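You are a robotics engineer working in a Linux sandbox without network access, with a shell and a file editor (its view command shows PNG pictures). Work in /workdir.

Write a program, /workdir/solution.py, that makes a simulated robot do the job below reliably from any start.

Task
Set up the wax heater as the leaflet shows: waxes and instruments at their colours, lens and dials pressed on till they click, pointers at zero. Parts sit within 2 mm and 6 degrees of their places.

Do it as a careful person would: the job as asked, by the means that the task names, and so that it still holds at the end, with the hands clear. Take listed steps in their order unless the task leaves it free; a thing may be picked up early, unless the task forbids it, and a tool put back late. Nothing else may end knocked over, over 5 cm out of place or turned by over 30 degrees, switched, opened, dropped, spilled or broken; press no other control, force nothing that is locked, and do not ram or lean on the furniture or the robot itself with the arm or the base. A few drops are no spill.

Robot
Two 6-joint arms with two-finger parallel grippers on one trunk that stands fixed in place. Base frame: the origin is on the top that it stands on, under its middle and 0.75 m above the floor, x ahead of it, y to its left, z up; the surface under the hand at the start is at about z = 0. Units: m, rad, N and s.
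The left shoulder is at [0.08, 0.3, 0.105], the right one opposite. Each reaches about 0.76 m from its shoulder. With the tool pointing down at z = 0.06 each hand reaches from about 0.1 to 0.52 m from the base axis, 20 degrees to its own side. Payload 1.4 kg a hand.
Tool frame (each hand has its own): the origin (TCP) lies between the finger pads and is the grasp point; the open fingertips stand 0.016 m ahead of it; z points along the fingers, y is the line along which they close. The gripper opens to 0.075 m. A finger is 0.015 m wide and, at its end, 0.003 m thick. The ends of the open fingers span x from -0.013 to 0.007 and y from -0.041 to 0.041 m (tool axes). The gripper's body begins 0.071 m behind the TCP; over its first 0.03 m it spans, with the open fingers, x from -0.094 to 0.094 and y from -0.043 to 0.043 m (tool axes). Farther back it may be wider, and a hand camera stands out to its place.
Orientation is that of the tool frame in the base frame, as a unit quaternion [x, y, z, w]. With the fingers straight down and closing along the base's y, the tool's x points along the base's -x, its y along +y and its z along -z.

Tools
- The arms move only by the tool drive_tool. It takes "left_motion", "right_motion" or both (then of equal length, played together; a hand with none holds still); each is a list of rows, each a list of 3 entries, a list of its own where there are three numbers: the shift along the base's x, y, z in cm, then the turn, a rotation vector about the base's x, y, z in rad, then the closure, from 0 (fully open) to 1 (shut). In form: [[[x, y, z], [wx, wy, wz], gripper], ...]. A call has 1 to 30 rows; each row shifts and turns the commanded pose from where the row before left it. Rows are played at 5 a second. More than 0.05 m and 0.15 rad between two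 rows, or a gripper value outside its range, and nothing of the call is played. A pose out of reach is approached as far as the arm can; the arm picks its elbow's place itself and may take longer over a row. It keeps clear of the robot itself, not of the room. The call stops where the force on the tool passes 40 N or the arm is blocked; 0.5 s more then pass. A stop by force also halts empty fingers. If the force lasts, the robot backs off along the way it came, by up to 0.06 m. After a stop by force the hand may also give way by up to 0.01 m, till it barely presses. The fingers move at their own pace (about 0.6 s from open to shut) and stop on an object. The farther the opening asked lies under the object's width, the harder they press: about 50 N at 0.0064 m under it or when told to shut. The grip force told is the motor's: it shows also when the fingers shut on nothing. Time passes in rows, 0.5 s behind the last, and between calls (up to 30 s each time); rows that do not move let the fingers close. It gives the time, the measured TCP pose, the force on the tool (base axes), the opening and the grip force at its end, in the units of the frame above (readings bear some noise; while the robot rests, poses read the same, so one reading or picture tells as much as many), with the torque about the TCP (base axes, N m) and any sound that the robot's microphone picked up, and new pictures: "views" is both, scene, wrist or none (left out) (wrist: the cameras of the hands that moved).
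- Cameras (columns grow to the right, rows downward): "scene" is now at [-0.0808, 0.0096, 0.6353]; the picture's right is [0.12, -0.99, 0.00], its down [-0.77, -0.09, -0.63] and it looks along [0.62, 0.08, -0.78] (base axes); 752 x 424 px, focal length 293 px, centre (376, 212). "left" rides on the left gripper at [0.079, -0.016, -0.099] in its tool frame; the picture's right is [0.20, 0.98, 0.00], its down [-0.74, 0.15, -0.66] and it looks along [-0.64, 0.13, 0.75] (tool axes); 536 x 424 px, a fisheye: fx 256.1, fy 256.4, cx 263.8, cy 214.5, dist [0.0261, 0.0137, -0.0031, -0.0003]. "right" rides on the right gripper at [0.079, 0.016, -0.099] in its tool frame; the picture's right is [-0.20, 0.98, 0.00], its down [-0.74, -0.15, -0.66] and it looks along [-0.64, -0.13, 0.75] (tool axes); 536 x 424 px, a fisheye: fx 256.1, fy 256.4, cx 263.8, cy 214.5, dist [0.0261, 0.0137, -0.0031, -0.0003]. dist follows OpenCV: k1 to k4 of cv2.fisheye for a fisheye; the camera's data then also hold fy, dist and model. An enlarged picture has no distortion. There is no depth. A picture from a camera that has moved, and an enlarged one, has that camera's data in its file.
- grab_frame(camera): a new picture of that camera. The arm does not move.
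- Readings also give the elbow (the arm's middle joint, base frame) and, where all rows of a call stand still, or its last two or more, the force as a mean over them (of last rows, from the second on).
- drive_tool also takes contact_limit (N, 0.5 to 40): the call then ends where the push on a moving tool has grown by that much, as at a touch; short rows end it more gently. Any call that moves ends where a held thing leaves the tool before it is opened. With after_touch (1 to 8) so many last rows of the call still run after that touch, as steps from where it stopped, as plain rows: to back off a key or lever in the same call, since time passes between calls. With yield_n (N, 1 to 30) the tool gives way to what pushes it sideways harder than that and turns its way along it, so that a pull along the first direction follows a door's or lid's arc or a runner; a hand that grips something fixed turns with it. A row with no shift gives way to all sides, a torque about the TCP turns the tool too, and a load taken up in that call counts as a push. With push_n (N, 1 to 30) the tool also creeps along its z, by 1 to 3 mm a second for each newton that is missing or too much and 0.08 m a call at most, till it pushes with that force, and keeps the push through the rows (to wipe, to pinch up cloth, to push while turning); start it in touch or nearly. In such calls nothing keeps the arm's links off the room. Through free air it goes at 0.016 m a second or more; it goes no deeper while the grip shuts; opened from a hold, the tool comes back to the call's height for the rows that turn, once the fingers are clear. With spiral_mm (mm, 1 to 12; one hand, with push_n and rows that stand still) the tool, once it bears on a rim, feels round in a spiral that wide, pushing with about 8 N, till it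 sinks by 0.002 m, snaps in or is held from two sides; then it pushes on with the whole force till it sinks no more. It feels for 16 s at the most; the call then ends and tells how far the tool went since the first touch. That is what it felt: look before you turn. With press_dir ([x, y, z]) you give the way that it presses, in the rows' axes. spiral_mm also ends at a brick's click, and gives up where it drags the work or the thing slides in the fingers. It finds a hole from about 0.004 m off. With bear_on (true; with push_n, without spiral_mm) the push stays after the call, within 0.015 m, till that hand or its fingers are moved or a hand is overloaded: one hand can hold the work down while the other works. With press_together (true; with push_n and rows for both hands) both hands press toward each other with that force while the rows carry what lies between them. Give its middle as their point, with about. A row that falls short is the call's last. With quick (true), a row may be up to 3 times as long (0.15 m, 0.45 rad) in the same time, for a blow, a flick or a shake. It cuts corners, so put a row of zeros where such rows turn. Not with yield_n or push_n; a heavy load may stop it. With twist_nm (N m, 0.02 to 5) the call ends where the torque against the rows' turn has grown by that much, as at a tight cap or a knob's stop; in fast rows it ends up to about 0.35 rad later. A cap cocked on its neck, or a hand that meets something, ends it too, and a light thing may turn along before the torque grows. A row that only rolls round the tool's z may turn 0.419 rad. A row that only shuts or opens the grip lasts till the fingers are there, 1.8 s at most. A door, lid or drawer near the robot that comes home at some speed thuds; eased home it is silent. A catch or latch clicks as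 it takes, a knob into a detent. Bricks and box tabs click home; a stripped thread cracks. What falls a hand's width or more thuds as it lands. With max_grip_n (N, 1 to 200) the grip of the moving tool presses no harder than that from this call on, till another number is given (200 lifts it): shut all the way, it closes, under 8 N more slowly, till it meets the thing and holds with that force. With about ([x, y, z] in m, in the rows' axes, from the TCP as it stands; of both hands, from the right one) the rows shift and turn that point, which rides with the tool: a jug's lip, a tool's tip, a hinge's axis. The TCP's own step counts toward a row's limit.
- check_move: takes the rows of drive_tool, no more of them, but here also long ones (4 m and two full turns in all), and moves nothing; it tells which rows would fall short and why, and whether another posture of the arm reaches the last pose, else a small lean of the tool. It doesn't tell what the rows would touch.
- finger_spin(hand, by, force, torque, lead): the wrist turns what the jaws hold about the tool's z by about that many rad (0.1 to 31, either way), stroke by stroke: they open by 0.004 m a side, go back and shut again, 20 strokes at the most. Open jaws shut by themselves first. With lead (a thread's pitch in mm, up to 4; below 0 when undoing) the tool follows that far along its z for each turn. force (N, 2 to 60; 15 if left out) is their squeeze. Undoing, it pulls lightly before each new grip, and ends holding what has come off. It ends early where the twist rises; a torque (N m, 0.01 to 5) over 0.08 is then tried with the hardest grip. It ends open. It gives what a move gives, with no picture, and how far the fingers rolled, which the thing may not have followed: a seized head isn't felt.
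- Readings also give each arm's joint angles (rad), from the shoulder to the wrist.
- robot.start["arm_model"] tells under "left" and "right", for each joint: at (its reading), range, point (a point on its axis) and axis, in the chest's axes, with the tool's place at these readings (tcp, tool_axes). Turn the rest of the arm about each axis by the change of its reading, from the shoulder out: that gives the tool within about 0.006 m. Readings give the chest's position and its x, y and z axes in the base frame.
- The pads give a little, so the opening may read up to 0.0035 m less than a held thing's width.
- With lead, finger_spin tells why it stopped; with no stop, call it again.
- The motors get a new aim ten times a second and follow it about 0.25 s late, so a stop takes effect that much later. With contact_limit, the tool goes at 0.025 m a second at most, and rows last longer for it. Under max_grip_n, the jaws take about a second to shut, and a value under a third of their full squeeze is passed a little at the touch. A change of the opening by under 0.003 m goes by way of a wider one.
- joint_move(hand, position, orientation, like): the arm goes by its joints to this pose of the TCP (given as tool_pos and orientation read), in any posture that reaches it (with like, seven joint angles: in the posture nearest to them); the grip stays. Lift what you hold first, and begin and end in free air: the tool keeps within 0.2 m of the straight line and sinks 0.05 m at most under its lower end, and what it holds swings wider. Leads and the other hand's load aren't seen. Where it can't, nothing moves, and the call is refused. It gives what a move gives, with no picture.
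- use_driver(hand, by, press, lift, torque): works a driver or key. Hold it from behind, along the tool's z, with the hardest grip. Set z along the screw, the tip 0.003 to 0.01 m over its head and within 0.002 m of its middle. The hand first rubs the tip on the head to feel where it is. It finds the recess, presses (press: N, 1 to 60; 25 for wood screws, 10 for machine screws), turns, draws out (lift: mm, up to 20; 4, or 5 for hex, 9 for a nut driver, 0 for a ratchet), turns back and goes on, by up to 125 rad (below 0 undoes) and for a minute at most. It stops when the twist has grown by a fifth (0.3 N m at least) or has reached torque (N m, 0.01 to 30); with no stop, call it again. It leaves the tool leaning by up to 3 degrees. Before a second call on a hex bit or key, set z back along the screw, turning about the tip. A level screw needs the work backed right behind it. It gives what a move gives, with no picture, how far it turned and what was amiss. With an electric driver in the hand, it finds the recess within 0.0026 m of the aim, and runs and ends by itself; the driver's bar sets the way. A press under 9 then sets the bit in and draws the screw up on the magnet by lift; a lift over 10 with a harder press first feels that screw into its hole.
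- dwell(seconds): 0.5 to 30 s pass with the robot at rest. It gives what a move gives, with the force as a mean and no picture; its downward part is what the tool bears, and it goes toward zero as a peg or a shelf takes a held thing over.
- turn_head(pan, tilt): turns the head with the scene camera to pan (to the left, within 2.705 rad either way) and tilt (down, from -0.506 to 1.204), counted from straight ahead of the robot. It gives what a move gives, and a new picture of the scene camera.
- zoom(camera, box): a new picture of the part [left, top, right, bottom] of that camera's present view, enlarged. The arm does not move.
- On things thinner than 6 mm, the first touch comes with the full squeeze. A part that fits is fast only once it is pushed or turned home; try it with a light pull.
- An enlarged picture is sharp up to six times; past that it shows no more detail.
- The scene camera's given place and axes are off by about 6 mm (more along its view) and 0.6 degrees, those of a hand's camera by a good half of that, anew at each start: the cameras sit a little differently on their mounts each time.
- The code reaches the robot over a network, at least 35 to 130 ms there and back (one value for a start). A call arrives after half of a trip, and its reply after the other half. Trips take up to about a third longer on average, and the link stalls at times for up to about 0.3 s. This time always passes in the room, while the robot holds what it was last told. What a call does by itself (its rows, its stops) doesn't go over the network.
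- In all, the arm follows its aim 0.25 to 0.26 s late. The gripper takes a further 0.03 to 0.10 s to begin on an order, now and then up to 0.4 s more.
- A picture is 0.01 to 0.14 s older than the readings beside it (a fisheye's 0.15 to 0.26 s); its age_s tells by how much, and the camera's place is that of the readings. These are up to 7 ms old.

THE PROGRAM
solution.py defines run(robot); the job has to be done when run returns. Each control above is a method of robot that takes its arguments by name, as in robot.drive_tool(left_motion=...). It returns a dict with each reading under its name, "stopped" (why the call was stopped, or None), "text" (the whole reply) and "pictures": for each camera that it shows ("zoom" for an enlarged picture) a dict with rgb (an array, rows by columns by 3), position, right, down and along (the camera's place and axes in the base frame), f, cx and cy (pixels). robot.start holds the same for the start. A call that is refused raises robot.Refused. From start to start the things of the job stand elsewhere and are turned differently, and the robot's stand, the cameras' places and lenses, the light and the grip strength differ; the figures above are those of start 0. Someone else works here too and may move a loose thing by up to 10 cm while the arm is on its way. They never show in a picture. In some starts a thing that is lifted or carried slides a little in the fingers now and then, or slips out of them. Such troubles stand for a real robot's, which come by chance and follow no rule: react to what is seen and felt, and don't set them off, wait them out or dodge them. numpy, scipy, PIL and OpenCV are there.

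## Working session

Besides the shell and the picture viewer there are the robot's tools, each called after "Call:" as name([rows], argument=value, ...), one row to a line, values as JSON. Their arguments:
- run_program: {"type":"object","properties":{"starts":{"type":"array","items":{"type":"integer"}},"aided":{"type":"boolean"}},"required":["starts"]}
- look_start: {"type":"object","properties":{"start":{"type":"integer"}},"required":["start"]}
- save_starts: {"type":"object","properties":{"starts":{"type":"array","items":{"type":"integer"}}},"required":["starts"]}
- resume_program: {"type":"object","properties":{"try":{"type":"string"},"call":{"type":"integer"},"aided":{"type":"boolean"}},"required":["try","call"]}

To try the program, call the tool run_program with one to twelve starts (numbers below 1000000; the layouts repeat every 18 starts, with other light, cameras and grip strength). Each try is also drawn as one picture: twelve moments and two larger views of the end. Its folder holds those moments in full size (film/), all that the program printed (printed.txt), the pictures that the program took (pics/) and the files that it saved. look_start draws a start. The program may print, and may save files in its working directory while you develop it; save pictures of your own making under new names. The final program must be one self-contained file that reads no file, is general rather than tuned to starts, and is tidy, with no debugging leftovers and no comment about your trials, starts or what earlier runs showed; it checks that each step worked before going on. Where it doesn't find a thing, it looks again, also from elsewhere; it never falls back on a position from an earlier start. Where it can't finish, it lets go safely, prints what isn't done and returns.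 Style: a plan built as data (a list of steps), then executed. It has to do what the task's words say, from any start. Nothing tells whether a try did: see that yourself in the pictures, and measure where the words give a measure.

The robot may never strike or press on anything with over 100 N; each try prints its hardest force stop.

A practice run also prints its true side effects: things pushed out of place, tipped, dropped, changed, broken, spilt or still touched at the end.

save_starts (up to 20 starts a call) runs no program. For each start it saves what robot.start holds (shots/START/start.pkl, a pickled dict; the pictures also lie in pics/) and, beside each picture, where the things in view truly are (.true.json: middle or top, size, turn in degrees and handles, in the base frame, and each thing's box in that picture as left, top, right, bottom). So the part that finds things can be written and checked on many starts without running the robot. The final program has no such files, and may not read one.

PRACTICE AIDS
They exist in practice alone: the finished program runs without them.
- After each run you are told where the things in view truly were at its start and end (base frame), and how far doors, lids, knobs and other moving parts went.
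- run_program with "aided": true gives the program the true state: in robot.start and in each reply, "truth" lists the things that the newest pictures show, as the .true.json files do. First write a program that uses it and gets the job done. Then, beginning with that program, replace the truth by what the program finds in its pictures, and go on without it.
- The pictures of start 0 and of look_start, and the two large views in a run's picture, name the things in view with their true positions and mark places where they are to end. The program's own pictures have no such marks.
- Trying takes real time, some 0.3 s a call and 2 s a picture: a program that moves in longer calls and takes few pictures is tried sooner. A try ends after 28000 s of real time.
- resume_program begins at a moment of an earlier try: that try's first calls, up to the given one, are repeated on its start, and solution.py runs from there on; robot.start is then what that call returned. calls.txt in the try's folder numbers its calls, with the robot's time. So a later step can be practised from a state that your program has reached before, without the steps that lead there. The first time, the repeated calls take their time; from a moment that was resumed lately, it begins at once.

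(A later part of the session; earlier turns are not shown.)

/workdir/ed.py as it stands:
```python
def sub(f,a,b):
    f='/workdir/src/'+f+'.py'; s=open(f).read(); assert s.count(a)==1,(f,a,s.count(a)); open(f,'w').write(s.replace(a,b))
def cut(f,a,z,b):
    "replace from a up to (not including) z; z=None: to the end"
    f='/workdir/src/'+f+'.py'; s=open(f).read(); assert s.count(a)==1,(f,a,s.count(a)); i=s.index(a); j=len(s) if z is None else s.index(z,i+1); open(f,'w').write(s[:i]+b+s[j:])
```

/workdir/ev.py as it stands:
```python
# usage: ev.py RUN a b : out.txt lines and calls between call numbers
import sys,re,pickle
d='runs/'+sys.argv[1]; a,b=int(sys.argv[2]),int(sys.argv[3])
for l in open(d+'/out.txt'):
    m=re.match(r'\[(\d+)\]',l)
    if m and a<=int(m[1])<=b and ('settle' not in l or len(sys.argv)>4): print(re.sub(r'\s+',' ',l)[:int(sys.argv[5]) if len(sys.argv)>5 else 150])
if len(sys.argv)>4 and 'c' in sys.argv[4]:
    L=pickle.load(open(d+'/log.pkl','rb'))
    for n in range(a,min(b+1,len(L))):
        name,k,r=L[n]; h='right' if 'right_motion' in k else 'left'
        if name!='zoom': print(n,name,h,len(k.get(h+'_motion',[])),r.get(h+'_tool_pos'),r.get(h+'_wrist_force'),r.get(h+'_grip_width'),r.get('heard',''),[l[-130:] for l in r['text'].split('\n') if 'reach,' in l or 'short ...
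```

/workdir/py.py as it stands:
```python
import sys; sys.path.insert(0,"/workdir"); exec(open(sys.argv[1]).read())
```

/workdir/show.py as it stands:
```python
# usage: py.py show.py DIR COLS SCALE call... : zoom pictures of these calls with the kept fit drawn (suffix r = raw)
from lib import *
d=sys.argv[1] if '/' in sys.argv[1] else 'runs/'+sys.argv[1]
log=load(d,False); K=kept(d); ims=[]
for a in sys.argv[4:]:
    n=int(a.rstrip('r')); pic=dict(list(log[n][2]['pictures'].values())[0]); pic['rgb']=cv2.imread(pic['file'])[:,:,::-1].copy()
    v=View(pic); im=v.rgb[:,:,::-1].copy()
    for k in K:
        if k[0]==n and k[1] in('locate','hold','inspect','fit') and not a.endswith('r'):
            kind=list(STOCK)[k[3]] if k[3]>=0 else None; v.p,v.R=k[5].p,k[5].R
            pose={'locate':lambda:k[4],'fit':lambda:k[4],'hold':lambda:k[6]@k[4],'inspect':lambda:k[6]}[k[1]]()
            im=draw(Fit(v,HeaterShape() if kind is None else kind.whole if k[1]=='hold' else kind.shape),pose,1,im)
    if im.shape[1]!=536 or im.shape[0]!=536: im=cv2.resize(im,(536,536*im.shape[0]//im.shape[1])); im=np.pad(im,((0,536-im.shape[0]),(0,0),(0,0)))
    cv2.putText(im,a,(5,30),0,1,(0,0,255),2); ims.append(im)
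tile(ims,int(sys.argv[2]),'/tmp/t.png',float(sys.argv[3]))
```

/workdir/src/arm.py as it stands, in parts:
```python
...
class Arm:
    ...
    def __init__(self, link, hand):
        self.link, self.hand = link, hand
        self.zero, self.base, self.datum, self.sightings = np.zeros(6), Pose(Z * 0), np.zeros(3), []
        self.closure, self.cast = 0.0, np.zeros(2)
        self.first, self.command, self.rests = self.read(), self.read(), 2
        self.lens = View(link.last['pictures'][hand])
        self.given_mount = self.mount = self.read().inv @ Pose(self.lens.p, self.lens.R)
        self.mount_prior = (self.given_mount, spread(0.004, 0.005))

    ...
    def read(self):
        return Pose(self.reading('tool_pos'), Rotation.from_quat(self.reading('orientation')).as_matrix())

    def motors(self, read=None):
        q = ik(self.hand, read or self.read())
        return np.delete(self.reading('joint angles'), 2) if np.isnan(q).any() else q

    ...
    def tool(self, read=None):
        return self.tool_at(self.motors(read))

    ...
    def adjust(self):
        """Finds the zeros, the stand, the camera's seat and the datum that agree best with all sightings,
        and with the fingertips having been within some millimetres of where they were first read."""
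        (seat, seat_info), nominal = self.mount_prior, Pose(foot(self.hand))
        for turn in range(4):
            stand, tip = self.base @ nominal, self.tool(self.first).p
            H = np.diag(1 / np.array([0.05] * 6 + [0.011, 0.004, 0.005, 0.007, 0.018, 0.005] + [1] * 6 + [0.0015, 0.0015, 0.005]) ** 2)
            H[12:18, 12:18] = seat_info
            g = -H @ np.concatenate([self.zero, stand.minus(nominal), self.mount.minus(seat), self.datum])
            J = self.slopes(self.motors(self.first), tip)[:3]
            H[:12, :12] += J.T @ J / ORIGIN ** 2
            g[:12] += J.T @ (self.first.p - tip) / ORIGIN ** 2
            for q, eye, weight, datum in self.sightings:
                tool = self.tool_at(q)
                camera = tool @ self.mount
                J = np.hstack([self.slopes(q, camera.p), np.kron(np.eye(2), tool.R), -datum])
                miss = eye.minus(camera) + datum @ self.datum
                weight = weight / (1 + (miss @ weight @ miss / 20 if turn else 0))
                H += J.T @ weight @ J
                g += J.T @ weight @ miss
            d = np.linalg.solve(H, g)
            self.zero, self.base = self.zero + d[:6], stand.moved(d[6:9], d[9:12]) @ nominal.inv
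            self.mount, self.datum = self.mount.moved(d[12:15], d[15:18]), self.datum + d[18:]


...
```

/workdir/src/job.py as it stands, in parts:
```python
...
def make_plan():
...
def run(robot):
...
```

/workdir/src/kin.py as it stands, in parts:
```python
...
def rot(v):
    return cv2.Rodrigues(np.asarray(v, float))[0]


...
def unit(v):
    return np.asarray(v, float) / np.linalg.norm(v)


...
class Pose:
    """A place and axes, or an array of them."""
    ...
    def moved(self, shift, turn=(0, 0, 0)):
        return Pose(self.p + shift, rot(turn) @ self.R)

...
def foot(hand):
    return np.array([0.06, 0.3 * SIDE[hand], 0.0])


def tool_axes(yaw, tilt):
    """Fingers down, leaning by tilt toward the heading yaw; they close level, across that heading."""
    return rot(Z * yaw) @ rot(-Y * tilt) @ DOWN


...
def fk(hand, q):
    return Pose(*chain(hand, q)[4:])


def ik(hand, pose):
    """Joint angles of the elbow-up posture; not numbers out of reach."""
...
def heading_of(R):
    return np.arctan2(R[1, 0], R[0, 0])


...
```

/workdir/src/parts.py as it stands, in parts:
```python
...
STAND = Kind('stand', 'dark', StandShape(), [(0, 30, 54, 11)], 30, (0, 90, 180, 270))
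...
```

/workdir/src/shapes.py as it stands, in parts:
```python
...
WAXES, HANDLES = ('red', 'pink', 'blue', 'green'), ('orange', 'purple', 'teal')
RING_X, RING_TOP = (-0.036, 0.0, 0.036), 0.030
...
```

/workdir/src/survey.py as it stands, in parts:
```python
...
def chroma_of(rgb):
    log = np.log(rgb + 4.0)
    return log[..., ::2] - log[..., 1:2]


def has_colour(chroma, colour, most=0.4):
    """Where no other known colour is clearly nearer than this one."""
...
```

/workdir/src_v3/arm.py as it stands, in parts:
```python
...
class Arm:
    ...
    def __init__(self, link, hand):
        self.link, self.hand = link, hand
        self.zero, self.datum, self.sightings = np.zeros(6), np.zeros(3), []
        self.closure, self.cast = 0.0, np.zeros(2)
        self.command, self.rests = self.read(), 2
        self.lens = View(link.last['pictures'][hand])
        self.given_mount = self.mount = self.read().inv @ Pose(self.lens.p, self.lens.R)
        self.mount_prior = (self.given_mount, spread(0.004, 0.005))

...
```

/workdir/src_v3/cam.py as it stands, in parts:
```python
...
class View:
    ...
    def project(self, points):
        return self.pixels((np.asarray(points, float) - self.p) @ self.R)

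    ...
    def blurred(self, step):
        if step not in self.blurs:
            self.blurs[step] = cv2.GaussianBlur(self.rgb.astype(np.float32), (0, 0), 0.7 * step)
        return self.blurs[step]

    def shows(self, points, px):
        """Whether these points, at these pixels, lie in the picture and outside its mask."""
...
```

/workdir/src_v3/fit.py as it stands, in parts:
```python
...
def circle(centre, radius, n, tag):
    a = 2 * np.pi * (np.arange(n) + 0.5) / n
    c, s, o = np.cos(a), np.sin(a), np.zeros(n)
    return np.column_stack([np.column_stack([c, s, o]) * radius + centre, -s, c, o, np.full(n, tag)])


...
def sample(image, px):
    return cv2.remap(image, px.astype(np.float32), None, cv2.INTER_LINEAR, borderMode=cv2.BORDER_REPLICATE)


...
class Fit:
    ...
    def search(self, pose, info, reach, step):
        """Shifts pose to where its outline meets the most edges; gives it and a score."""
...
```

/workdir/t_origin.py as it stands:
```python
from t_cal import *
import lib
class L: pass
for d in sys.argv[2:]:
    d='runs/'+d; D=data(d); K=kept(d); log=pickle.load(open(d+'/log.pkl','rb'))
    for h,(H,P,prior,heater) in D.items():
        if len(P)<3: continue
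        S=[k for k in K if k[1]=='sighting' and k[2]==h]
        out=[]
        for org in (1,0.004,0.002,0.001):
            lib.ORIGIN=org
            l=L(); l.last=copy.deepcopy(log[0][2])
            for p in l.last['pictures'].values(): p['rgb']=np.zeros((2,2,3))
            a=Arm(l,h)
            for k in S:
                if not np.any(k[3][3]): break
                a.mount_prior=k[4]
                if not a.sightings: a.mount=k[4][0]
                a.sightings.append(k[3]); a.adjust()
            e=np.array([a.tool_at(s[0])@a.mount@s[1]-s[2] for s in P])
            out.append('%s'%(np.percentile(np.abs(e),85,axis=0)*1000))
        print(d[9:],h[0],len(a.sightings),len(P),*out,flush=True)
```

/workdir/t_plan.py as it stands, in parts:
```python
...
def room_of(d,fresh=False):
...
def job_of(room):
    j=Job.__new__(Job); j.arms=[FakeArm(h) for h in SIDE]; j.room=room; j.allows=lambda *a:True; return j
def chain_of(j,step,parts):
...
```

```bash
cd /workdir; grep -n "def foot" -A3 src/kin.py; grep -n "def tool_axes" -A4 src/kin.py; cat > /tmp/e.py <<'EOF'
from ed import *
sub('arm',"        self.first, self.command, self.rests = self.read(), self.read(), 2\n","        self.command, self.rests = self.read(), 2\n")
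sub('arm','''        and with the fingertips having been within some millimetres of where they were first read."""
        (seat, seat_info), nominal = self.mount_prior, Pose(foot(self.hand))
''','''        and with the fingertips lying within some millimetres of their reading in the middle of the arm's field."""
        (seat, seat_info), nominal = self.mount_prior, Pose(foot(self.hand))
        middle = Pose(nominal.p + [0.337, 0, 0.12], tool_axes(0, 0))
''')
sub('arm',"self.tool(self.first).p","self.tool(middle).p")
sub('arm',"self.motors(self.first), tip","self.motors(middle), tip")
sub('arm',"(self.first.p - tip)","(middle.p - tip)")
EOF
python3 py.py /tmp/e.py; python3 py.py t_origin.py 015_start9 015_start25
```

```text
98:def foot(hand):
99-    return np.array([0.06, 0.3 * SIDE[hand], 0.0])
100-
101-
102:def tool_axes(yaw, tilt):
103-    """Fingers down, leaning by tilt toward the heading yaw; they close level, across that heading."""
104-    return rot(Z * yaw) @ rot(-Y * tilt) @ DOWN
105-
106-
start9 l 5 9 [3.4 2.8 0.9] [3.4 2.2 0.5] [3.4 1.6 0.5] [3.3 1.1 0.9]
start9 r 5 4 [1.  5.  4.3] [1.1 4.9 4.2] [1.1 4.8 4.3] [1.2 4.7 4.3]
start25 l 5 8 [15.9 14.   1.6] [17.4 14.6  1.6] [18.4 14.3  1.5] [19.  13.9  1.4]
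start25 r 5 21 [5.7 5.6 3.3] [5.6 5.6 3.3] [5.6 5.7 3.3] [5.5 5.8 3.3]
```

```bash
cd /workdir; sed -i '/^ORIGIN = 0.002$/d; s/ORIGIN \*\* 2/0.002 ** 2/' src/arm.py; grep -n "stand in its" runs/015_start23/out.txt | head -3; python3 ev.py 015_start23 520 670 | cut -c1-150
```

```text
368:[525] STEP stand in its frame 775
376:[542] STEP stand in its frame 811
381:[548] STEP stand in its frame 830
[520] down [ 0.2 -0.8 0.4 -3.3 4.6 -0.6] [0.3, 0.5, 5.3] snap 
[524] heater 0.807 0.694 [-0.8 -0. -1.5 -5.2 8.7 3.7] 
[525] seated right dial at zero 0.841 1 0.304 [ 0.1 -0.9 -1.5] 
[525] STEP stand in its frame 775 
[525] move right 17.9 relay [ 480.1 -558.5 10.8] 28 [40, 49] 
[528] locate stand 0.907 [10.4 1.8 -1.8] 0.00196 True 
[530] locate stand 0.907 [ 4.9 0.1 -2. ] 0.00495 True 
[535] gripped 29.7 19.6 
[538] hold 0.831 [-2.6 0.7 3.8 16.8 5.3 5.9] 29.7 
[542] STEP stand in its frame 811 
[542] move left 4.86 last [334.6 109.3 62. ] 22 [40, 50] 
[546] locate stand 0.018 [-26.5 8.1 0.4] 8.77e-05 True 
[548] locate stand 0.323 [-15. 9. -42.9] 0.000286 True 
[548] TROUBLE no stand where it was seen 
[548] STEP stand in its frame 830 
[556] survey [ 350.1 -142.3 0. ] stan:0.92(291,141,0.0) inst:0.98(455,-410,1.0) inst:0.97(455,-340,1.0) inst:0.97(455,-480,1.0) 
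[556] STEP stand in its frame 836 
[557] move left 16.7 relay [278.4 132.5 19.5] 28 [39, 49] 
[561] locate stand 0.733 [-8.3 2.6 2.1] -0.000169 True 
[561] mat 0.995 [-8.3 -0. -0. -0. -0. 4. ] 
[565] locate stand 0.723 [-3.6 3.4 3.1] -0.0129 True 
[570] gripped 29.7 21.2 
[574] hold 0.767 [ 0.1 0.7 -2.2 8.6 6.5 -8.9] 29.7 
[578] STEP stand in its frame 882 
[580] move right 5.15 last [315.2 181.2 62. ] 22 [50, 40] 
[585] locate stand 0.788 [18.2 -0.5 4. ] 0.00609 True 
[586] move right 5.3 last [334.7 180.9 62. ] 22 [39, 50] 
[589] locate stand 0.479 [-1.9 -0.7 5.2] -0.000375 True 
[593] locate stand 0.934 [ 2.3 2. -0.5] -0.0142 True 
[593] move left 10.3 relay [306.7 183. 62. ] 22 [0, 0] 
[597] locate stand 0.822 [-20.3 -2.7 -0.7] -0.0137 True 
[597] move left 10.3 relay [286.2 180. 62. ] 22 [0, 0] 
[599] locate stand 0.829 [ 1.5 -0.1 -1.8] -0.0188 True 
[602] gripped 21.9 23 
[605] hold 0.891 [-0.5 -0.2 -0. -1.6 16. -0.5] 21.9 
[609] STEP stand in its frame 950 
[609] move left 4.87 last [312. 107.1 62. ] 22 [40, 50] 
[612] locate stand 0.452 [-3.8 -1.4 3.9] 0.0112 True 
[616] locate stand 0.95 [ 4.8 1.7 -2.1] -0.0152 True 
[616] move left 10.3 relay [289.8 93.8 62. ] 22 [10, 10] 
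[618] locate stand 0.81 [-3.8 -2.4 0.9] 0.0149 True 
[622] gripped 21.9 23.5 
[625] hold 0.921 [-1.5 0.2 0.8 -1.5 5.3 8.4] 21.9 
[629] STEP stand in its frame 990 
[629] move right 4.94 last [128.2 108.6 54. ] 22 [40, 50] 
[632] locate stand 0.236 [21.6 14.5 4.1] 0.000613 True 
[634] locate stand 0.846 [18.7 8.5 1.2] -0.0193 True 
[634] move right 5.09 last [147.4 117.3 54. ] 22 [39, 50] 
[636] locate stand 0.832 [-1.6 -3.5 2.2] -0.0161 True 
[639] gripped 21.6 23.6 
[642] hold 0.945 [ 3.1 0. -1. -9.6 18.8 1. ] 21.6 
[643] heater 0.347 0.806 [ 2.8 32.3 -6. -36. -14.5 -13.6] 
[643] TROUBLE the heater is not where it was 
[643] STEP stand in its frame 1.02e+03 
[645] hold 0.937 [ 3.1 0. -0.9 -9.3 17.9 -0.8] 21.6 
[646] heater 0.531 0.421 [ -13. 16.1 29.8 34.1 -31. -219. ] 
[648] hold 0.935 [ 3.1 0. -1. -8.6 17.6 -1.9] 21.6 
[649] heater 0.409 0.491 [ -4.4 18.9 40.1 3.3 -144. -83.9] 
[651] hold 0.822 [ 3. 0. -0.9 -9.5 17.3 -0.6] 21.6 
[652] heater 0.178 0.669 [ -0.2 -3.6 2.4 -6.6 41.6 -46.9] 
[652] TROUBLE the heater is not where it was 
[652] STEP stand in its frame 1.03e+03 
[654] hold 0.797 [ 1.9 0.2 -1.9 -7. 7.7 -6.7] 21.6 
[655] heater 0.429 0.371 [ 1.2 26.9 21.1 -91. 61.1 -319.9] 
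[657] hold 0.83 [ 1.8 0.1 -1.7 -7.7 8.2 -6.8] 21.6 
[658] heater 0.578 0.421 [ -83.4 -21.3 85.1 59.4 215.3 -172.1] 
[658] TROUBLE the heater is not where it was 
[658] STEP stand in its frame 1.03e+03 
[660] hold 0.715 [ 1.5 0.2 -1.4 -10.1 4.5 -10.5] 21.6 
[661] heater 0.679 0.4 [ -42.5 3.4 52.1 46.5 200.6 -218.1] 
[661] TROUBLE the heater is not where it was 
[663] hold 0.35 [ 3. 0.3 -3.4 3.8 38.9 -17.5] 21.6 
[668] cpu 139 MB 356 
```

```bash
cd /workdir; python3 show.py 015_start23 4 0.6 538 546 548 561 585 642 643 646 649 652 655 661
```

```text
(no output)
```

View /tmp/t.png

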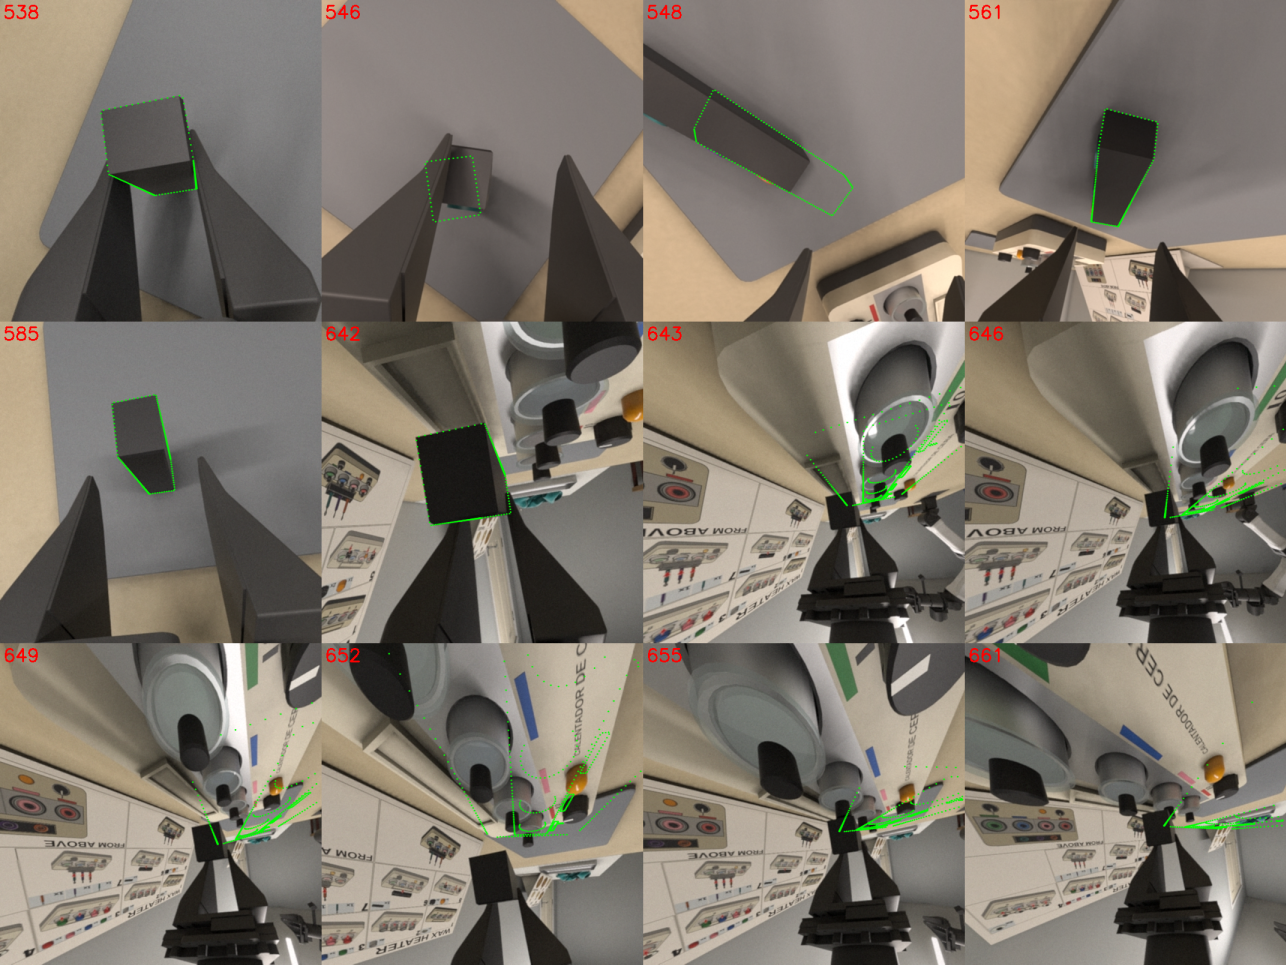

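```bash
cd /workdir; grep -n "^def \|^class " src/survey.py src/shapes.py src/fit.py; sed -n '/^def purity/,/^def find_loose/p' src/survey.py; sed -n '/^class StandShape/,/^class /p' src/shapes.py; sed -n '/^def refind_heater/,/^def /p' src/survey.py
```

```text
src/survey.py:7:def chroma_of(rgb):
src/survey.py:12:def has_colour(chroma, colour, most=0.4):
src/survey.py:23:def heater_body(pose):
src/survey.py:27:class Chart:
src/survey.py:88:def pointed(view, pose):
src/survey.py:96:def fit_part(view, kind, poses, reach, info, screens=(), keep=1):
src/survey.py:105:def purity(fit, kind):
src/survey.py:120:def fit_resting(view, kind, poses, reach, room, screens, doubt, keep=1):
src/survey.py:139:def find_at(view, kind, point, room, screens, upright, doubt):
src/survey.py:146:def find_parts(chart, wanted, room, screens, doubt):
src/survey.py:162:def distinct(parts, wanted, eye):
src/survey.py:174:def find_loose(view, room, wanted, known, doubt, centre, half, on_deck):
src/survey.py:189:def refind_heater(view, room, reach):
src/survey.py:197:def find_heater(view):
src/survey.py:214:def true_eye(view, heater):
src/survey.py:227:def find_furniture(chart, table):
src/survey.py:247:def table_cast(view):
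src/survey.py:253:def find_sides(chart, table):
src/survey.py:264:def chart_room(view, room, arms):
src/shapes.py:3:class Marks:
src/shapes.py:13:class Lofted:
src/shapes.py:32:class MatShape(Lofted):
src/shapes.py:45:class Fingers:
src/shapes.py:60:class DialShape(Turned):
src/shapes.py:75:class LidShape(Turned):
src/shapes.py:97:class StandShape(Lofted):
src/shapes.py:116:class HeaterShape:
src/fit.py:4:def segment(a, b, step, tag):
src/fit.py:12:def circle(centre, radius, n, tag):
src/fit.py:18:def rectangle(x0, x1, y0, y1, z, step, tag):
src/fit.py:23:def sample(image, px):
src/fit.py:27:def spread(shift, turn):
src/fit.py:34:def step_tone(inner, outer):
src/fit.py:40:def hue_tone(chroma, plain=0.8):
src/fit.py:49:class Fit:
def purity(fit, kind):
    """The share of the fitted part's inside that has the part's colour."""
    view = fit.view
    P, u, n, tones = fit.lay(fit.pose)
    marked = (tones == fit.tones[MARKED]).all(1)
    if kind.colour == 'steel' or not marked.any():
        return float(kind.colour == 'steel')
    at = (u + n * 0.002 * fit.scale(fit.pose.p))[marked]
    inside = sample(view.blurred(1), at[None])[0]
    chroma = chroma_of(inside) - view.cast
    if kind.colour == 'dark':
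        return float(((inside.mean(1) < 0.55 * np.percentile(view.rgb[::8, ::8], 80)) & (np.linalg.norm(chroma, axis=1) < 0.45)).mean())
    return float(has_colour(chroma, kind.colour, 0.6).mean())


def fit_resting(view, kind, poses, reach, room, screens, doubt, keep=1):
    """The best fit of a part that lies about; one that may well lie flat is taken to. doubt is that of the view's height."""
    fit = fit_part(view, kind, poses, reach, spread((0.03, 0.03, doubt + 0.001), 0.1), screens, keep)
    R, middle = kind.settled(fit.pose.R), fit.pose @ kind.middle
    under = room.level(middle if room.level(middle) > MAT else kind.seen_resting(view.p, middle, R, MAT) @ kind.middle)
    prior = kind.seen_resting(view.p, middle, R, under)
    start = prior.moved(middle - prior @ kind.middle)
    level = copy.copy(fit).run(start, spread((0.03, 0.03, doubt), (0.012, 0.012, 0.2)), max(5.0, 0.002 * fit.scale(middle)), prior)
    lowest = min(room.level(p) for p in circle(prior @ kind.middle, 0.002 + 2 * doubt, 6, 0)[:, :3])
    is_uneven = under > MAT or any(room.level(p) > lowest for p in prior @ (kind.hull[::2] * 1.2))
    fit.score -= 0.04 if is_uneven else 0.2
    fit = max(fit, level, key=lambda f: f.score)
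    fit.is_level = fit is level
    fit.under = under if fit.is_level else min((room.level(p) for p in fit.pose @ kind.hull[::2]))
    overturned = fit.pose.up[2] < (0.5 if kind in (POT, LID, LENS) else -0.5) and kind not in PLUGS
    fit.score *= min(1.0, 0.3 + purity(fit, kind)) * min(1.0, 0.25 + fit.seen) * (1.0 if not overturned else 0.9 if kind is LENS else 0.75)
    return fit


def find_at(view, kind, point, room, screens, upright, doubt):
    """The best fit of a part that rests where the view shows point."""
    poses = [kind.seen_resting(view.p, point, R, room.level(point)) for R in kind.attitudes(upright)]
    reach = 0.03 if kind.height > 0.1 or kind is STAND else 0.024 if kind is POT else 0.008
    return fit_resting(view, kind, poses, reach, room, screens, doubt, 2)


def find_parts(chart, wanted, room, screens, doubt):
    """Looks for so many parts of each kind, standing and lying."""
    found = []
    for kind in (k for k in STOCK if wanted.get(k)):
        spots = chart.spots(kind.colour, kind.blot, 0.2, 3 * wanted[kind] + (6 if kind.colour in ('dark', 'steel') else 1))
        for upright in (True, False):
            sure = [p for p in found if p.kind is kind and p.score > SURE and kind not in PLUGS + [LENS, STAND]]
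            if len(sure) < wanted[kind]:
                fits = [find_at(chart.view, kind, point, room, screens, upright, doubt) for point in spots]
                parts = [Part(kind, f.pose, f.score) for f in fits if f.score > 0.5]
                found += [p for p in parts if sum(g.kind is kind and np.linalg.norm(g.middle - p.middle) < 0.012 for g in room.ghosts) < 2]
                found = distinct(found, wanted, chart.view.p)
        chart.cover([s for p in found if p.kind is kind and p.score > SURE for s in p.solids()], 3)
    return found


def distinct(parts, wanted, eye):
    """The best of these finds that neither stand in one another's place nor hide behind one another."""
    kept = []
    for part in sorted(parts, key=lambda p: -p.score - 0.15 * (p.kind is STAND)):
        sight = part.middle + np.linspace(-0.02, 0.06, 41)[:, None] * unit(eye - part.middle)
        clash = any(s.distance(sight).min() < 0 for other in kept for s in other.solids() if other.kind not in INSTRUMENTS)
        clash |= any(s.distance(other.middle) < 0.003 for other in kept for s in part.solids())
        if not clash and sum(p.kind is part.kind for p in kept) < wanted.get(part.kind, 0):
            kept.append(part)
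    return kept


def find_loose(view, room, wanted, known, doubt, centre, half, on_deck):
class StandShape(Lofted):
    """The stand, with x from its orange ring to its teal one."""
    tones = [DARK_TONE] + [hue_tone(CHROMA[c]) for c in HANDLES]

    def __init__(self):
        super().__init__([(0, -54, 54, -11, 11), (28, -54, 54, -11, 11)], 0.002)
        self.collars = np.vstack([circle((x, 0, RING_TOP), 0.009, 30, 1 + i) for i, x in enumerate(RING_X)]
                                 + [circle((x, 0, RING_TOP - 0.0018), 0.0051, 14, MARKED) for x in RING_X])

    def edges(self, eye):
        return np.vstack([super().edges(eye), self.collars[:len(self.collars) * (unit(eye - Z * RING_TOP)[2] > 0.25)]])


DECK, WELL_DEPTH = 0.046, 0.022
WELL_X, WELL_Y = (-0.078, -0.026, 0.026, 0.078), 0.002
SHAFTS, STUB, FRAME_Y = ((-0.07, -0.053, DECK), (0.07, -0.053, DECK)), (-0.028, -0.053, DECK), 0.052
HEATER_HALF = np.array([0.11, 0.072, DECK / 2])


class HeaterShape:
def refind_heater(view, room, reach):
    """The heater, within reach of where it was."""
    turns = (0, -0.15, 0.15, -0.3, 0.3, -0.45, 0.45)[:7 if reach > 0.05 else 1]
    fit = Fit(view, room.heater_shape()).near([room.heater.moved(Z * 0, Z * a) for a in turns], reach, spread(0.015, 0.08), 3)
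    wider = copy.copy(fit).run(fit.pose if reach > 0.03 else room.heater, spread(0.02, 0.08), 0.04 * view.f[0])
    return max(fit, wider, key=lambda f: f.score)


def find_heater(view):
```

```bash
cd /workdir; python3 ev.py 015_start23 536 548 c | cut -c1-170; python3 show.py 015_start23 3 0.8 546r 589 593 612 616 632
```

```text
[538] hold 0.831 [-2.6 0.7 3.8 16.8 5.3 5.9] 29.7 
[542] STEP stand in its frame 811 
[542] move left 4.86 last [334.6 109.3 62. ] 22 [40, 50] 
[546] locate stand 0.018 [-26.5 8.1 0.4] 8.77e-05 True 
[548] locate stand 0.323 [-15. 9. -42.9] 0.000286 True 
[548] TROUBLE no stand where it was seen 
[548] STEP stand in its frame 830 
536 drive_tool right 7 [0.4518, -0.5619, 0.0553] [0.4, 0.2, -1.6] 0.0297  []
537 drive_tool right 30 [0.3212, 0.0885, 0.1098] [0.2, 0.0, -0.5] 0.0297  []
539 drive_tool right 4 [0.3199, 0.0899, 0.0874] [0.8, 0.6, 1.4] 0.0297  []
540 drive_tool right 1 [0.3199, 0.0898, 0.0879] [-0.7, -1.2, -0.7] 0.0297  []
541 drive_tool right 1 [0.3196, 0.09, 0.0877] [0.6, 0.8, 0.5] 0.0356  []
542 drive_tool right 7 [0.3193, 0.0888, 0.1348] [2.1, 1.2, -0.5] 0.0356  []
543 drive_tool right 27 [0.2616, -0.2965, 0.4988] [0.2, 0.8, 0.1] 0.0356  []
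544 drive_tool left 29 [0.3121, 0.0886, 0.1316] [-0.9, 1.6, 4.0] 0.0216  []
545 drive_tool left 1 [0.3133, 0.0882, 0.131] [0.3, -0.2, 2.5] 0.0516  []
547 drive_tool left 10 [0.3184, 0.1317, 0.2115] [-1.0, -0.1, -0.7] 0.0516  []
```

View /tmp/t.png

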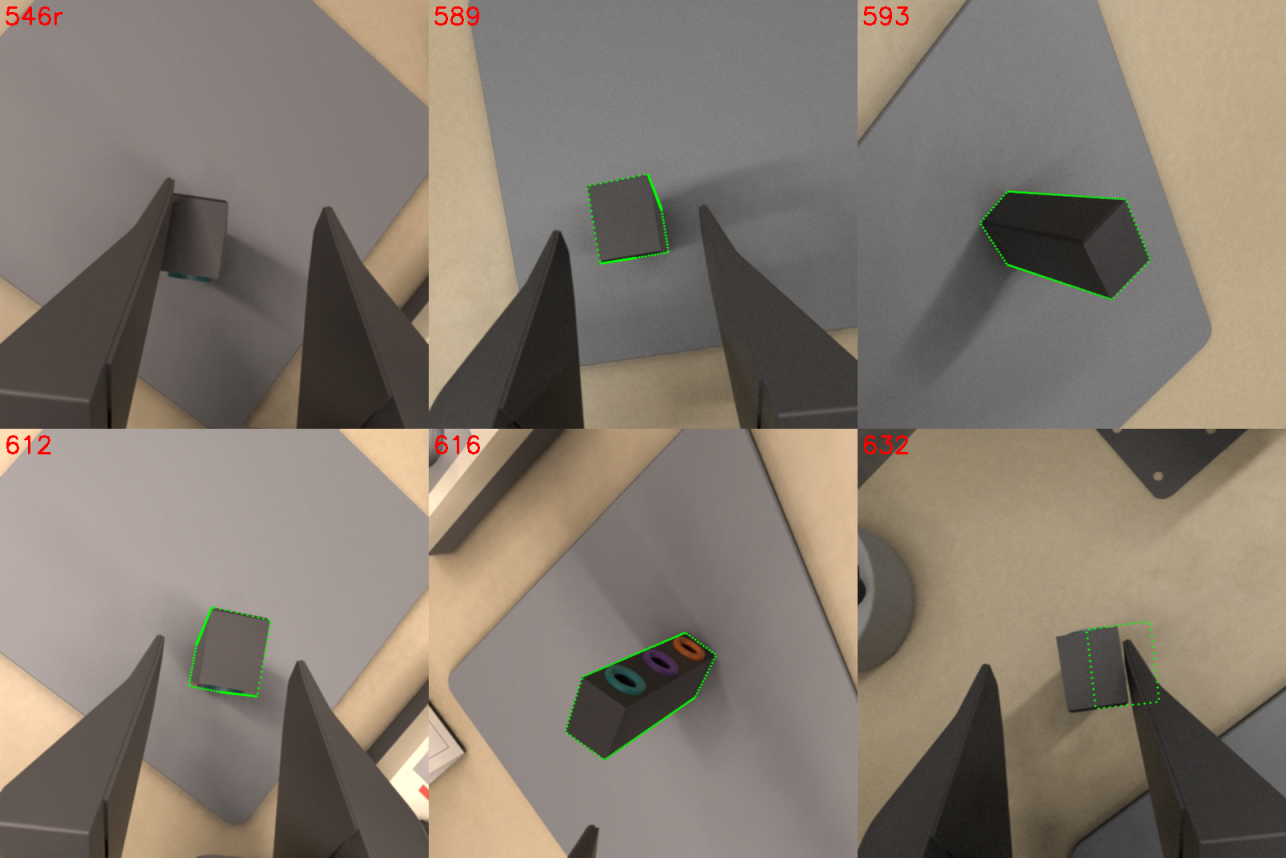

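```bash
cd /workdir; sed -n '/^def pointed/,/^def purity/p' src/survey.py; sed -n '/^class Fit/,$p' src/fit.py; python3 - <<'EOF'
import glob,re,collections
R=collections.defaultdict(list)
for f in sorted(glob.glob('/workdir/runs/01[45]_*/out.txt')):
    lean=None
    for l in open(f):
        if 'STEP' in l: step=l.split('STEP')[1].split()[0:2]; lean=None
        m=re.search(r'move \w+ (\S+) last .*\[(\d+), (\d+)\]',l)
        if m: lean=int(round(int(m[3]),-1))
        m=re.search(r'heater (\S+) (\S+) \[',l)
        if m and lean is not None: R[lean].append((float(m[1]),float(m[2])))
import numpy as np
for k in sorted(R): a=np.array(R[k]); print(k,len(a),np.percentile(a[:,0],[0,5,50]).round(2),np.percentile(a[:,1],[0,5,50]).round(2))
EOF
```

```text
def pointed(view, pose):
    """The dial's pose, turned about its axis to where the picture shows its pointer."""
    a = np.radians(np.arange(0, 360, 4))
    line = np.linspace(0.003, 0.0095, 6)[:, None, None] * np.column_stack([-np.sin(a), np.cos(a), 0 * a]) + Z * DIAL.height
    light = np.sort(sample(view.blurred(1), view.project(pose @ line)).mean(2), 0)[1:4].mean(0)
    return Pose(pose.p, pose.R @ rot(Z * a[np.argmax(light + np.roll(light, 1) + np.roll(light, -1))]))


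def fit_part(view, kind, poses, reach, info, screens=(), keep=1):
    """The best fit of a part near any of these poses."""
    fit = Fit(view, kind.shape, screens).near(poses, reach, info, keep)
    if kind is DIAL:
        turned = copy.copy(fit).run(pointed(view, fit.pose), info, 5)
        fit = max(fit, turned, key=lambda f: f.score)
    return fit


def purity(fit, kind):
class Fit:
    """Moves a shape till its edges lie on a picture's edges. Blur may swell the whole outline by about BLEED pixels."""
    BLEED = 0.3

    def __init__(self, view, shape, screens=()):
        self.view, self.shape, self.screens = view, shape, screens
        self.tones = np.array(shape.tones, np.float32)
        self.pose, self.info, self.score, self.seen = None, np.zeros((6, 6)), 0.0, 0.0

    def lay(self, pose, most=260):
        """The visible edge samples: points, pixels, normals (toward the marked side) and tones."""
        view = self.view
        edges = self.shape.edges(pose.inv @ view.p)
        edges = edges[::len(edges) // most + 1]
        P = pose @ edges[:, :3]
        u = view.project(P)
        t = view.project(P + edges[:, 3:6] @ pose.R.T * 1e-4) - u
        t /= np.linalg.norm(t, axis=1, keepdims=True) + 1e-12
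        ok = view.shows(P, u)
        for screen in self.screens:
            ok &= ~screen.hides(P, view.p)
        self.seen = ok.mean() if len(ok) else 0.0
        return P[ok], u[ok], np.column_stack([t[:, 1], -t[:, 0]])[ok], self.tones[edges[ok, 6].astype(int)]

    @staticmethod
    def contrast(step, tones):
        return (step @ tones[:, :3, None])[..., 0] + np.sqrt((step * step) @ np.ones(3, np.float32)) * tones[:, 3:4]

    def strength(self, u, n, tones, half, step):
        """How well the picture matches each edge at offsets along its normal."""
        s = np.arange(-half - 3, half + 4) * step
        at, image = u[:, None] + n[:, None] * s[None, :, None], self.view.blurred(step)
        line = sum(sample(image, at + n[:, None, ::-1] * [k, -k]) for k in (-1.3 * step, 0, 1.3 * step)) / 3
        return s[3:-3], self.contrast((line[:, 4:-2] - line[:, 2:-4]) / ((line[:, 6:] + line[:, :-6]) / 2 + 15), tones)

    def run(self, pose, info, reach, prior=None):
        """Refines pose, searching reach pixels around the edges. info tells how well prior is known."""
        prior = prior or pose
        self.pose, self.score = pose, 0.0
        known = np.pad(info, (0, 1))
        known[6, 6] = 1 / (self.BLEED ** 2 + (getattr(self.shape, 'slack', 0) * self.scale(pose.p)) ** 2)
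        stages = [reach]
        while stages[-1] > 3.1:
            stages.append(max(3.0, stages[-1] * 0.55))
        for reach in stages + stages[-1:]:
            P, u, n, tones = self.lay(pose)
            if len(P) < 10:
                return self
            step = 1 if reach <= 9 else 2 if reach <= 20 else 4
            s, g = self.strength(u, n, tones, int(np.ceil(reach / step)) + 1, step)
            left, mid, right = g[:, :-2], g[:, 1:-1], g[:, 2:]
            peak = np.where((mid >= left) & (mid > right), np.tanh(np.maximum(mid, 0)) ** 2, 0)
            where = s[1:-1] + step * np.clip(0.5 * (left - right) / np.minimum(left - 2 * mid + right, -1e-9), -0.5, 0.5)
            slope = ((self.view.project(P + np.eye(3)[:, None] * 1e-5) - u) * n).sum(2).T * 1e5
            J = np.column_stack([slope, np.cross(P - pose.p, slope), np.ones(len(P))])
            off, d = np.append(pose.minus(prior), 0), np.zeros(7)
            for width in np.geomspace(reach * 0.6, max(0.8, reach * 0.2), 5):
                like = peak * np.exp(-0.5 * ((where - (J @ d)[:, None]) / width) ** 2)
                like /= like.sum(1, keepdims=True) + 0.08
                weight = like.sum(1) * min(1.0, 60.0 / len(P)) / (0.6 * width) ** 2
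                goal = (like * where).sum(1) / (like.sum(1) + 1e-9)
                H = J.T @ (J * weight[:, None])
                d = np.linalg.solve(H + known, J.T @ (weight * goal) - known @ off)
            pose = pose.moved(d[:3], d[3:6])
        slack = max(1.0, 2e-4 * np.linalg.norm(slope, axis=1).mean())
        support = (peak * np.exp(-0.5 * ((where - (J @ d)[:, None]) / slack) ** 2)).max(1)
        self.info = H[:6, :6] - np.outer(H[6, :6], H[6, :6]) / (H[6, 6] + known[6, 6])
        self.pose, self.score = pose, float(np.average(support, weights=tones[:, 4]))
        return self

    def search(self, pose, info, reach, step):
        """Shifts pose to where its outline meets the most edges; gives it and a score."""
        P, u, n, tones = self.lay(pose, 90)
        if len(P) < 10:
            return pose, 0.0
        g = np.arange(-(reach // step), reach // step + 1) * step
        shifts = np.array([(x, y) for x in g for y in g if x * x + y * y <= 1.3 * reach ** 2], np.float32)
        grid = np.tile((u + n * step).astype(np.float32), len(shifts)) + shifts.ravel()
        across = np.tile((n * 2 * step).astype(np.float32), len(shifts))
        a, b = (sample(self.view.blurred(step), at.reshape(len(u), -1, 2)) for at in (grid, grid - across))
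        match = np.tanh(np.maximum(self.contrast((a - b) / ((a + b) / 2 + 15), tones), 0))
        total = tones[:, 4] @ match / tones[:, 4].sum() * (1 - 0.08 * (shifts ** 2).sum(1) / reach ** 2)
        mid = P.mean(0)
        ray = self.view.rays(self.view.project(mid) + shifts[np.argmax(total)])
        depth = ray @ info[:3, :3] @ (mid - self.view.p) / (ray @ info[:3, :3] @ ray)
        return pose.moved(self.view.p + ray * depth - mid), float(total.max())

    def scale(self, point):
        """Pixels per metre at a point."""
        return self.view.f[0] / max(0.03, (point - self.view.p) @ self.view.R[:, 2])

    def near(self, poses, reach, info, keep=1):
        """The best fit within about reach metres of any of these poses."""
        scale = self.scale(poses[0].p)
        coarse = scale * max(0.0015, reach / 16)
        step = 2 if coarse < 3 else 4 if coarse < 7 else 8
        found = sorted((self.search(p, info, max(step, scale * reach), step) for p in poses), key=lambda f: -f[1])
        fits = [copy.copy(self).run(pose, info, max(1.5 * step + 2, 0.003 * scale)) for pose, _ in found[:keep]]
        return max(fits, key=lambda f: f.score)

    def sighting(self, known, doubt):
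        """Where the camera stood, with its information matrix, if the thing is at known to within doubt."""
        eye = known @ self.pose.inv @ Pose(self.view.p, self.view.R)
        info = self.info - self.info @ np.linalg.solve(self.info + doubt, self.info)
        lever = np.eye(6)
        lever[:3, 3:] = np.cross(known.p - eye.p, np.eye(3))
        return eye, lever.T @ info @ lever
0 137 [0.64 0.81 0.89] [0.46 0.52 0.7 ]
10 269 [0.73 0.79 0.9 ] [0.44 0.56 0.75]
20 130 [0.44 0.81 0.89] [0.41 0.47 0.75]
30 114 [0.71 0.79 0.88] [0.14 0.42 0.7 ]
40 79 [0.25 0.68 0.85] [0.23 0.48 0.65]
50 19 [0.35 0.63 0.78] [0.51 0.52 0.65]
60 6 [0.76 0.78 0.9 ] [0.42 0.44 0.63]
```

```bash
cd /workdir; cat t_plan.py; python3 ev.py 015_start25 495 560 | cut -c1-150 | head -30
```

```text
# offline planning on a run's survey tiles: t_plan.py RUNDIR...
from lib import *
import time,pickle
class FakeArm:
    def __init__(s,h): s.hand=h; s.zero=np.zeros(6); s.base=Pose(Z*0)
    solve=Arm.solve
def room_of(d,fresh=False):
    d='runs/'+d; f='/tmp/room_%s.pkl'%d[5:]; ks=list(STOCK)
    log=load(d,False); i=[n for n,l in enumerate(log) if l[0]=='turn_head'][0]; r=log[i][2]; tiles=[]
    for a,k,q in log[i+1:i+7]:
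        p=dict(q['pictures']['zoom']); p['rgb']=cv2.imread(p['file'])[:,:,::-1].copy(); tiles.append(View(p))
    v=stitch(tiles,900); arms=[b for h in SIDE for b in bones(h,np.delete(r[h+'_joint angles'],2))]
    room=Room(); chart_room(v,room,arms); room.view=v
    if fresh or not os.path.exists(f): pickle.dump([(ks.index(p.kind),p.pose.p,p.pose.R,p.score) for p in find_loose(v,room,STOCK,arms,0.001,(0.36,0),(0.38,0.9),False)],open(f,'wb'))
    room.loose=[Part(ks[k],Pose(p,R),s) for k,p,R,s in pickle.load(open(f,'rb'))]
    room.holders=[Solid(Pose([*p.pose.p[:2],MAT]),(0.009,0.009,0.018),True) for p in room.loose if p.kind in INSTRUMENTS]
    return room
lean=lambda T:int(np.degrees(np.arccos(min(1,-T.up[2]))))
def job_of(room):
    j=Job.__new__(Job); j.arms=[FakeArm(h) for h in SIDE]; j.room=room; j.allows=lambda *a:True; return j
def chain_of(j,step,parts):
    o=step.kind.name[:4]; kind=step.kind; room=j.room
    for hop in range(5):
        m=j.choose(step,parts)
        if m is None: return o+' NONE'+str(parts[0].pose.p.round(2)),parts[0],99
        parts=[m.part]; worst=m.cost if hop==0 else worst
        o+=' %s%.0f(%d,%d%s)'%(m.arm.hand[0],m.cost,lean(m.tool),lean(m.goal@m.hold.inv),' skew%d'%np.degrees(np.arccos(min(1,(m.hold@m.grasp).R[1,1]))) if m.span>0.05 else '')
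        if m.is_last: return o,m.part,worst
        m.part.pose=kind.resting(m.goal@kind.middle,kind.settled(m.goal.R),room.level(m.goal@kind.middle))
    return o+' LOOP',m.part,99
if __name__=='__main__':
  for d in sys.argv[2:]:
    room=room_of(d); j=job_of(room); out=[]; t0=time.time()
    for step in make_plan():
        c=[q for q in room.loose if q.kind is step.kind]
        if c:
            o,part,worst=chain_of(j,step,c); room.loose.remove(part); out+=[o]*int(worst>6)
        else: out.append('missing '+step.kind.name)
        room.done.append(step)
    print(d,'%.0fs'%(time.time()-t0),'; '.join(out),flush=True)
```

```bash
cd /workdir; grep -v settle runs/015_start25/out.txt | tail -32 | cut -c1-140 | head -18; cat > /tmp/e.py <<'EOF'
from ed import *
# stand orientation by its rings
sub('survey','''def fit_part(view''','''def ringed(view, pose):
    """The stand's pose, turned over or round as far as the colours of its rings in the picture call for."""
    def doubt(turned):
        rings = [turned @ circle((x, 0, RING_TOP), 0.0075, 12, 0)[:, :3] for x in RING_X]
        facing = unit(view.p - turned.p) @ turned.up
        shown = [has_colour(chroma_of(sample(view.blurred(1), view.project(ring)[None])[0]) - view.cast, colour, 0.6)[view.shows(ring, view.project(ring))]
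                 for ring, colour in zip(rings, HANDLES)]
        return 0 if facing < 0.25 else np.clip(0.25 * len(np.concatenate(shown)) - np.concatenate(shown).sum(), -36, 1)

    middle = Pose(Z * 0.014)
    return min((pose @ middle.moved(Z * 0, axis * np.pi) @ middle.inv for axis in (Z * 0, Z, X, Y)), key=doubt)


def fit_part(view''')
sub('survey','''        fit = max(fit, turned, key=lambda f: f.score)
    return fit
''','''        fit = max(fit, turned, key=lambda f: f.score)
    return fit.run(ringed(view, fit.pose), info, 3) if kind is STAND else fit
''')
EOF
python3 py.py /tmp/e.py; sed -n '/^def chroma_of/,/^def heater_body/p' src/survey.py; grep -n "RING_TOP\b" src/*.py | head -3; sed -n '/^def chart_room/,$p' src/survey.py
```

```text
[431]   heater 0.906 0.802 [-0.3 -0.5  0.1  8.4  5.7 -0.8]
[433]   down [ 0.2 -0.2 11.8 -2.3  0.8 -0.7] [-2.0, -0.2, 0.0] 
[434]   down [ 0.7  0.5  1.9  2.9 -5.2  2. ] [-0.4, -0.3, -0.1] 
[435]   down [ 0.2  1.4 -0.8  6.2  0.2  3.2] [-0.3, 0.8, 6.2] snap
[439]   heater 0.901 0.769 [0.1 0.5 0.4 7.  6.4 2. ]
[440]   seated right dial at zero 0.906 0.858 0.108 [0.7 0.3 0.7]
[440] STEP stand in its frame 701
[442]   locate stand 0.821 [ -5.6 -13.5  -0.7] 0.999 True
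[442] TROUBLE no way to reach the stand
[442] STEP stand in its frame 711
[450] survey [ 342.8 -253.1    0. ] stan:0.82(599,-620,1.0) inst:0.96(455,-510,1.0) inst:0.96(455,-440,1.0) inst:0.95(456,-580,1.0)
[450] STEP stand in its frame 720
[452]   locate stand 0.825 [ -5.7 -12.9  -2.8] 0.999 True
[452] TROUBLE no way to reach the stand
[452] STEP stand in its frame 740
[460] survey [ 342.8 -253.1    0. ] stan:0.83(599,-620,1.0) inst:0.97(455,-510,1.0) inst:0.96(455,-440,1.0) inst:0.95(455,-580,1.0)
[460] STEP stand in its frame 750
[462]   locate stand 0.825 [ -4.4 -11.1  -0.7] 0.999 True
def chroma_of(rgb):
    log = np.log(rgb + 4.0)
    return log[..., ::2] - log[..., 1:2]


def has_colour(chroma, colour, most=0.4):
    """Where no other known colour is clearly nearer than this one."""
    def apart(c, values):
        return np.hypot(values[..., 0] - c[0], values[..., 1] - c[1]) / (0.6 + np.hypot(*c))

    own = apart(CHROMA[colour], chroma)
    like = own < most
    like[like] = own[like] <= np.min([apart(c, chroma[like]) for c in (*CHROMA.values(), TABLE_CHROMA * 1.4, (0, 0))], 0) + 0.04
    return like


def heater_body(pose):
src/shapes.py:94:RING_X, RING_TOP = (-0.036, 0.0, 0.036), 0.030
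src/shapes.py:103:        self.collars = np.vstack([circle((x, 0, RING_TOP), 0.009, 30, 1 + i) for i, x in enumerate(RING_X)]
src/shapes.py:104:                                 + [circle((x, 0, RING_TOP - 0.0018), 0.0051, 14, MARKED) for x in RING_X])
def chart_room(view, room, arms):
    """Finds what the scene camera's view shows of the heater and the furniture; tells whether the heater is there."""
    view.cast = table_cast(view)
    if room.eye is None:
        heater = find_heater(view)
        if heater is None or heater.score < 0.45:
            return False
        room.eye = true_eye(view, heater)
        room.heater = flat(room.eye @ Pose(view.p, view.R).inv @ heater.pose)
    view.p, view.R = room.eye.p, room.eye.R
    if room.sides:
        heater = max((refind_heater(view, room, reach) for reach in (0.008, 0.12)), key=lambda f: f.score)
        if heater.score < 0.4:
            return False
        if np.linalg.norm(heater.pose.minus(room.heater) * [1, 1, 0, 0, 0, 0.1]) > 0.004:
            room.heater = flat(heater.pose)
    chart = Chart(view, 0.004)
    chart.cover([heater_body(room.heater)] + room.fitted(room.heater) + BASES + BASE_PLATES + arms)
    table = (np.linalg.norm(chart.chroma - TABLE_CHROMA, axis=2) < 0.08) & chart.free
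    room.sides = room.sides or find_sides(chart, table)
    chart.keep_off(room.sides)
    room.mats, room.leaflet = find_furniture(chart, table)
    return True
```

```bash
cd /workdir; cat > t_far.py <<'EOF'
# t_far.py RUN kindname N : feasibility under random arm calibrations
from t_plan import *
d,name,N=sys.argv[2],sys.argv[3],int(sys.argv[4])
room=room_of(d); j=job_of(room); plan=make_plan(); i=[s.kind.name for s in plan].index(name)
room.done=plan[:i]; later={s.kind for s in plan[i:]}; room.loose=[p for p in room.loose if p.kind in later]
rng=np.random.default_rng(1); part=[p for p in room.loose if p.kind is plan[i].kind][0]; p0=part.pose
print(p0.p,np.degrees(heading_of(p0.R)))
for n in range(N):
    for a in j.arms:
        a.zero=rng.normal(0,[.01,.015,.02,.05,.03,.05]); mid=Pose(foot(a.hand)+[.337,0,.12],tool_axes(0,0)); R=rot(rng.normal([0,-.012,0],[.007,.01,.005]))
        a.base=Pose(mid.p-R@fk(a.hand,ik(a.hand,mid)+a.zero).p,R)
    part.pose=p0.moved(rng.normal(0,[.002,.002,0])); t=time.time()
    print(chain_of(j,plan[i],[part])[0],'%.0fs'%(time.time()-t),flush=True)
EOF
python3 py.py t_far.py 015_start25 stand 8; sed -n '/^LOW/,+1p;/^def joint_margin/,+6p' src/kin.py
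```

```text
[ 0.5992 -0.62   -0.0002] -102.19182562250538
stan NONE[ 0.6  -0.62 -0.  ] 3s
stan r24(42,30 skew28) r1(0,0) 4s
stan NONE[ 0.6  -0.62 -0.  ] 3s
stan NONE[ 0.6  -0.62 -0.  ] 3s
stan NONE[ 0.6  -0.62 -0.  ] 3s
stan NONE[ 0.6  -0.61 -0.  ] 3s
stan NONE[ 0.6  -0.62 -0.  ] 3s
stan NONE[ 0.6  -0.62 -0.  ] 3s
LOW = np.array([-2.583, -1.536, 0.55, -1.536, 0.035, -2.059])
HIGH = np.array([3.019, 2.059, 3.054, 1.536, 3.107, 2.059])
def joint_margin(q):
    return np.nan_to_num(np.minimum(q - LOW, HIGH - q).min(-1), nan=-1.0)


def heading_of(R):
    return np.arctan2(R[1, 0], R[0, 0])
```

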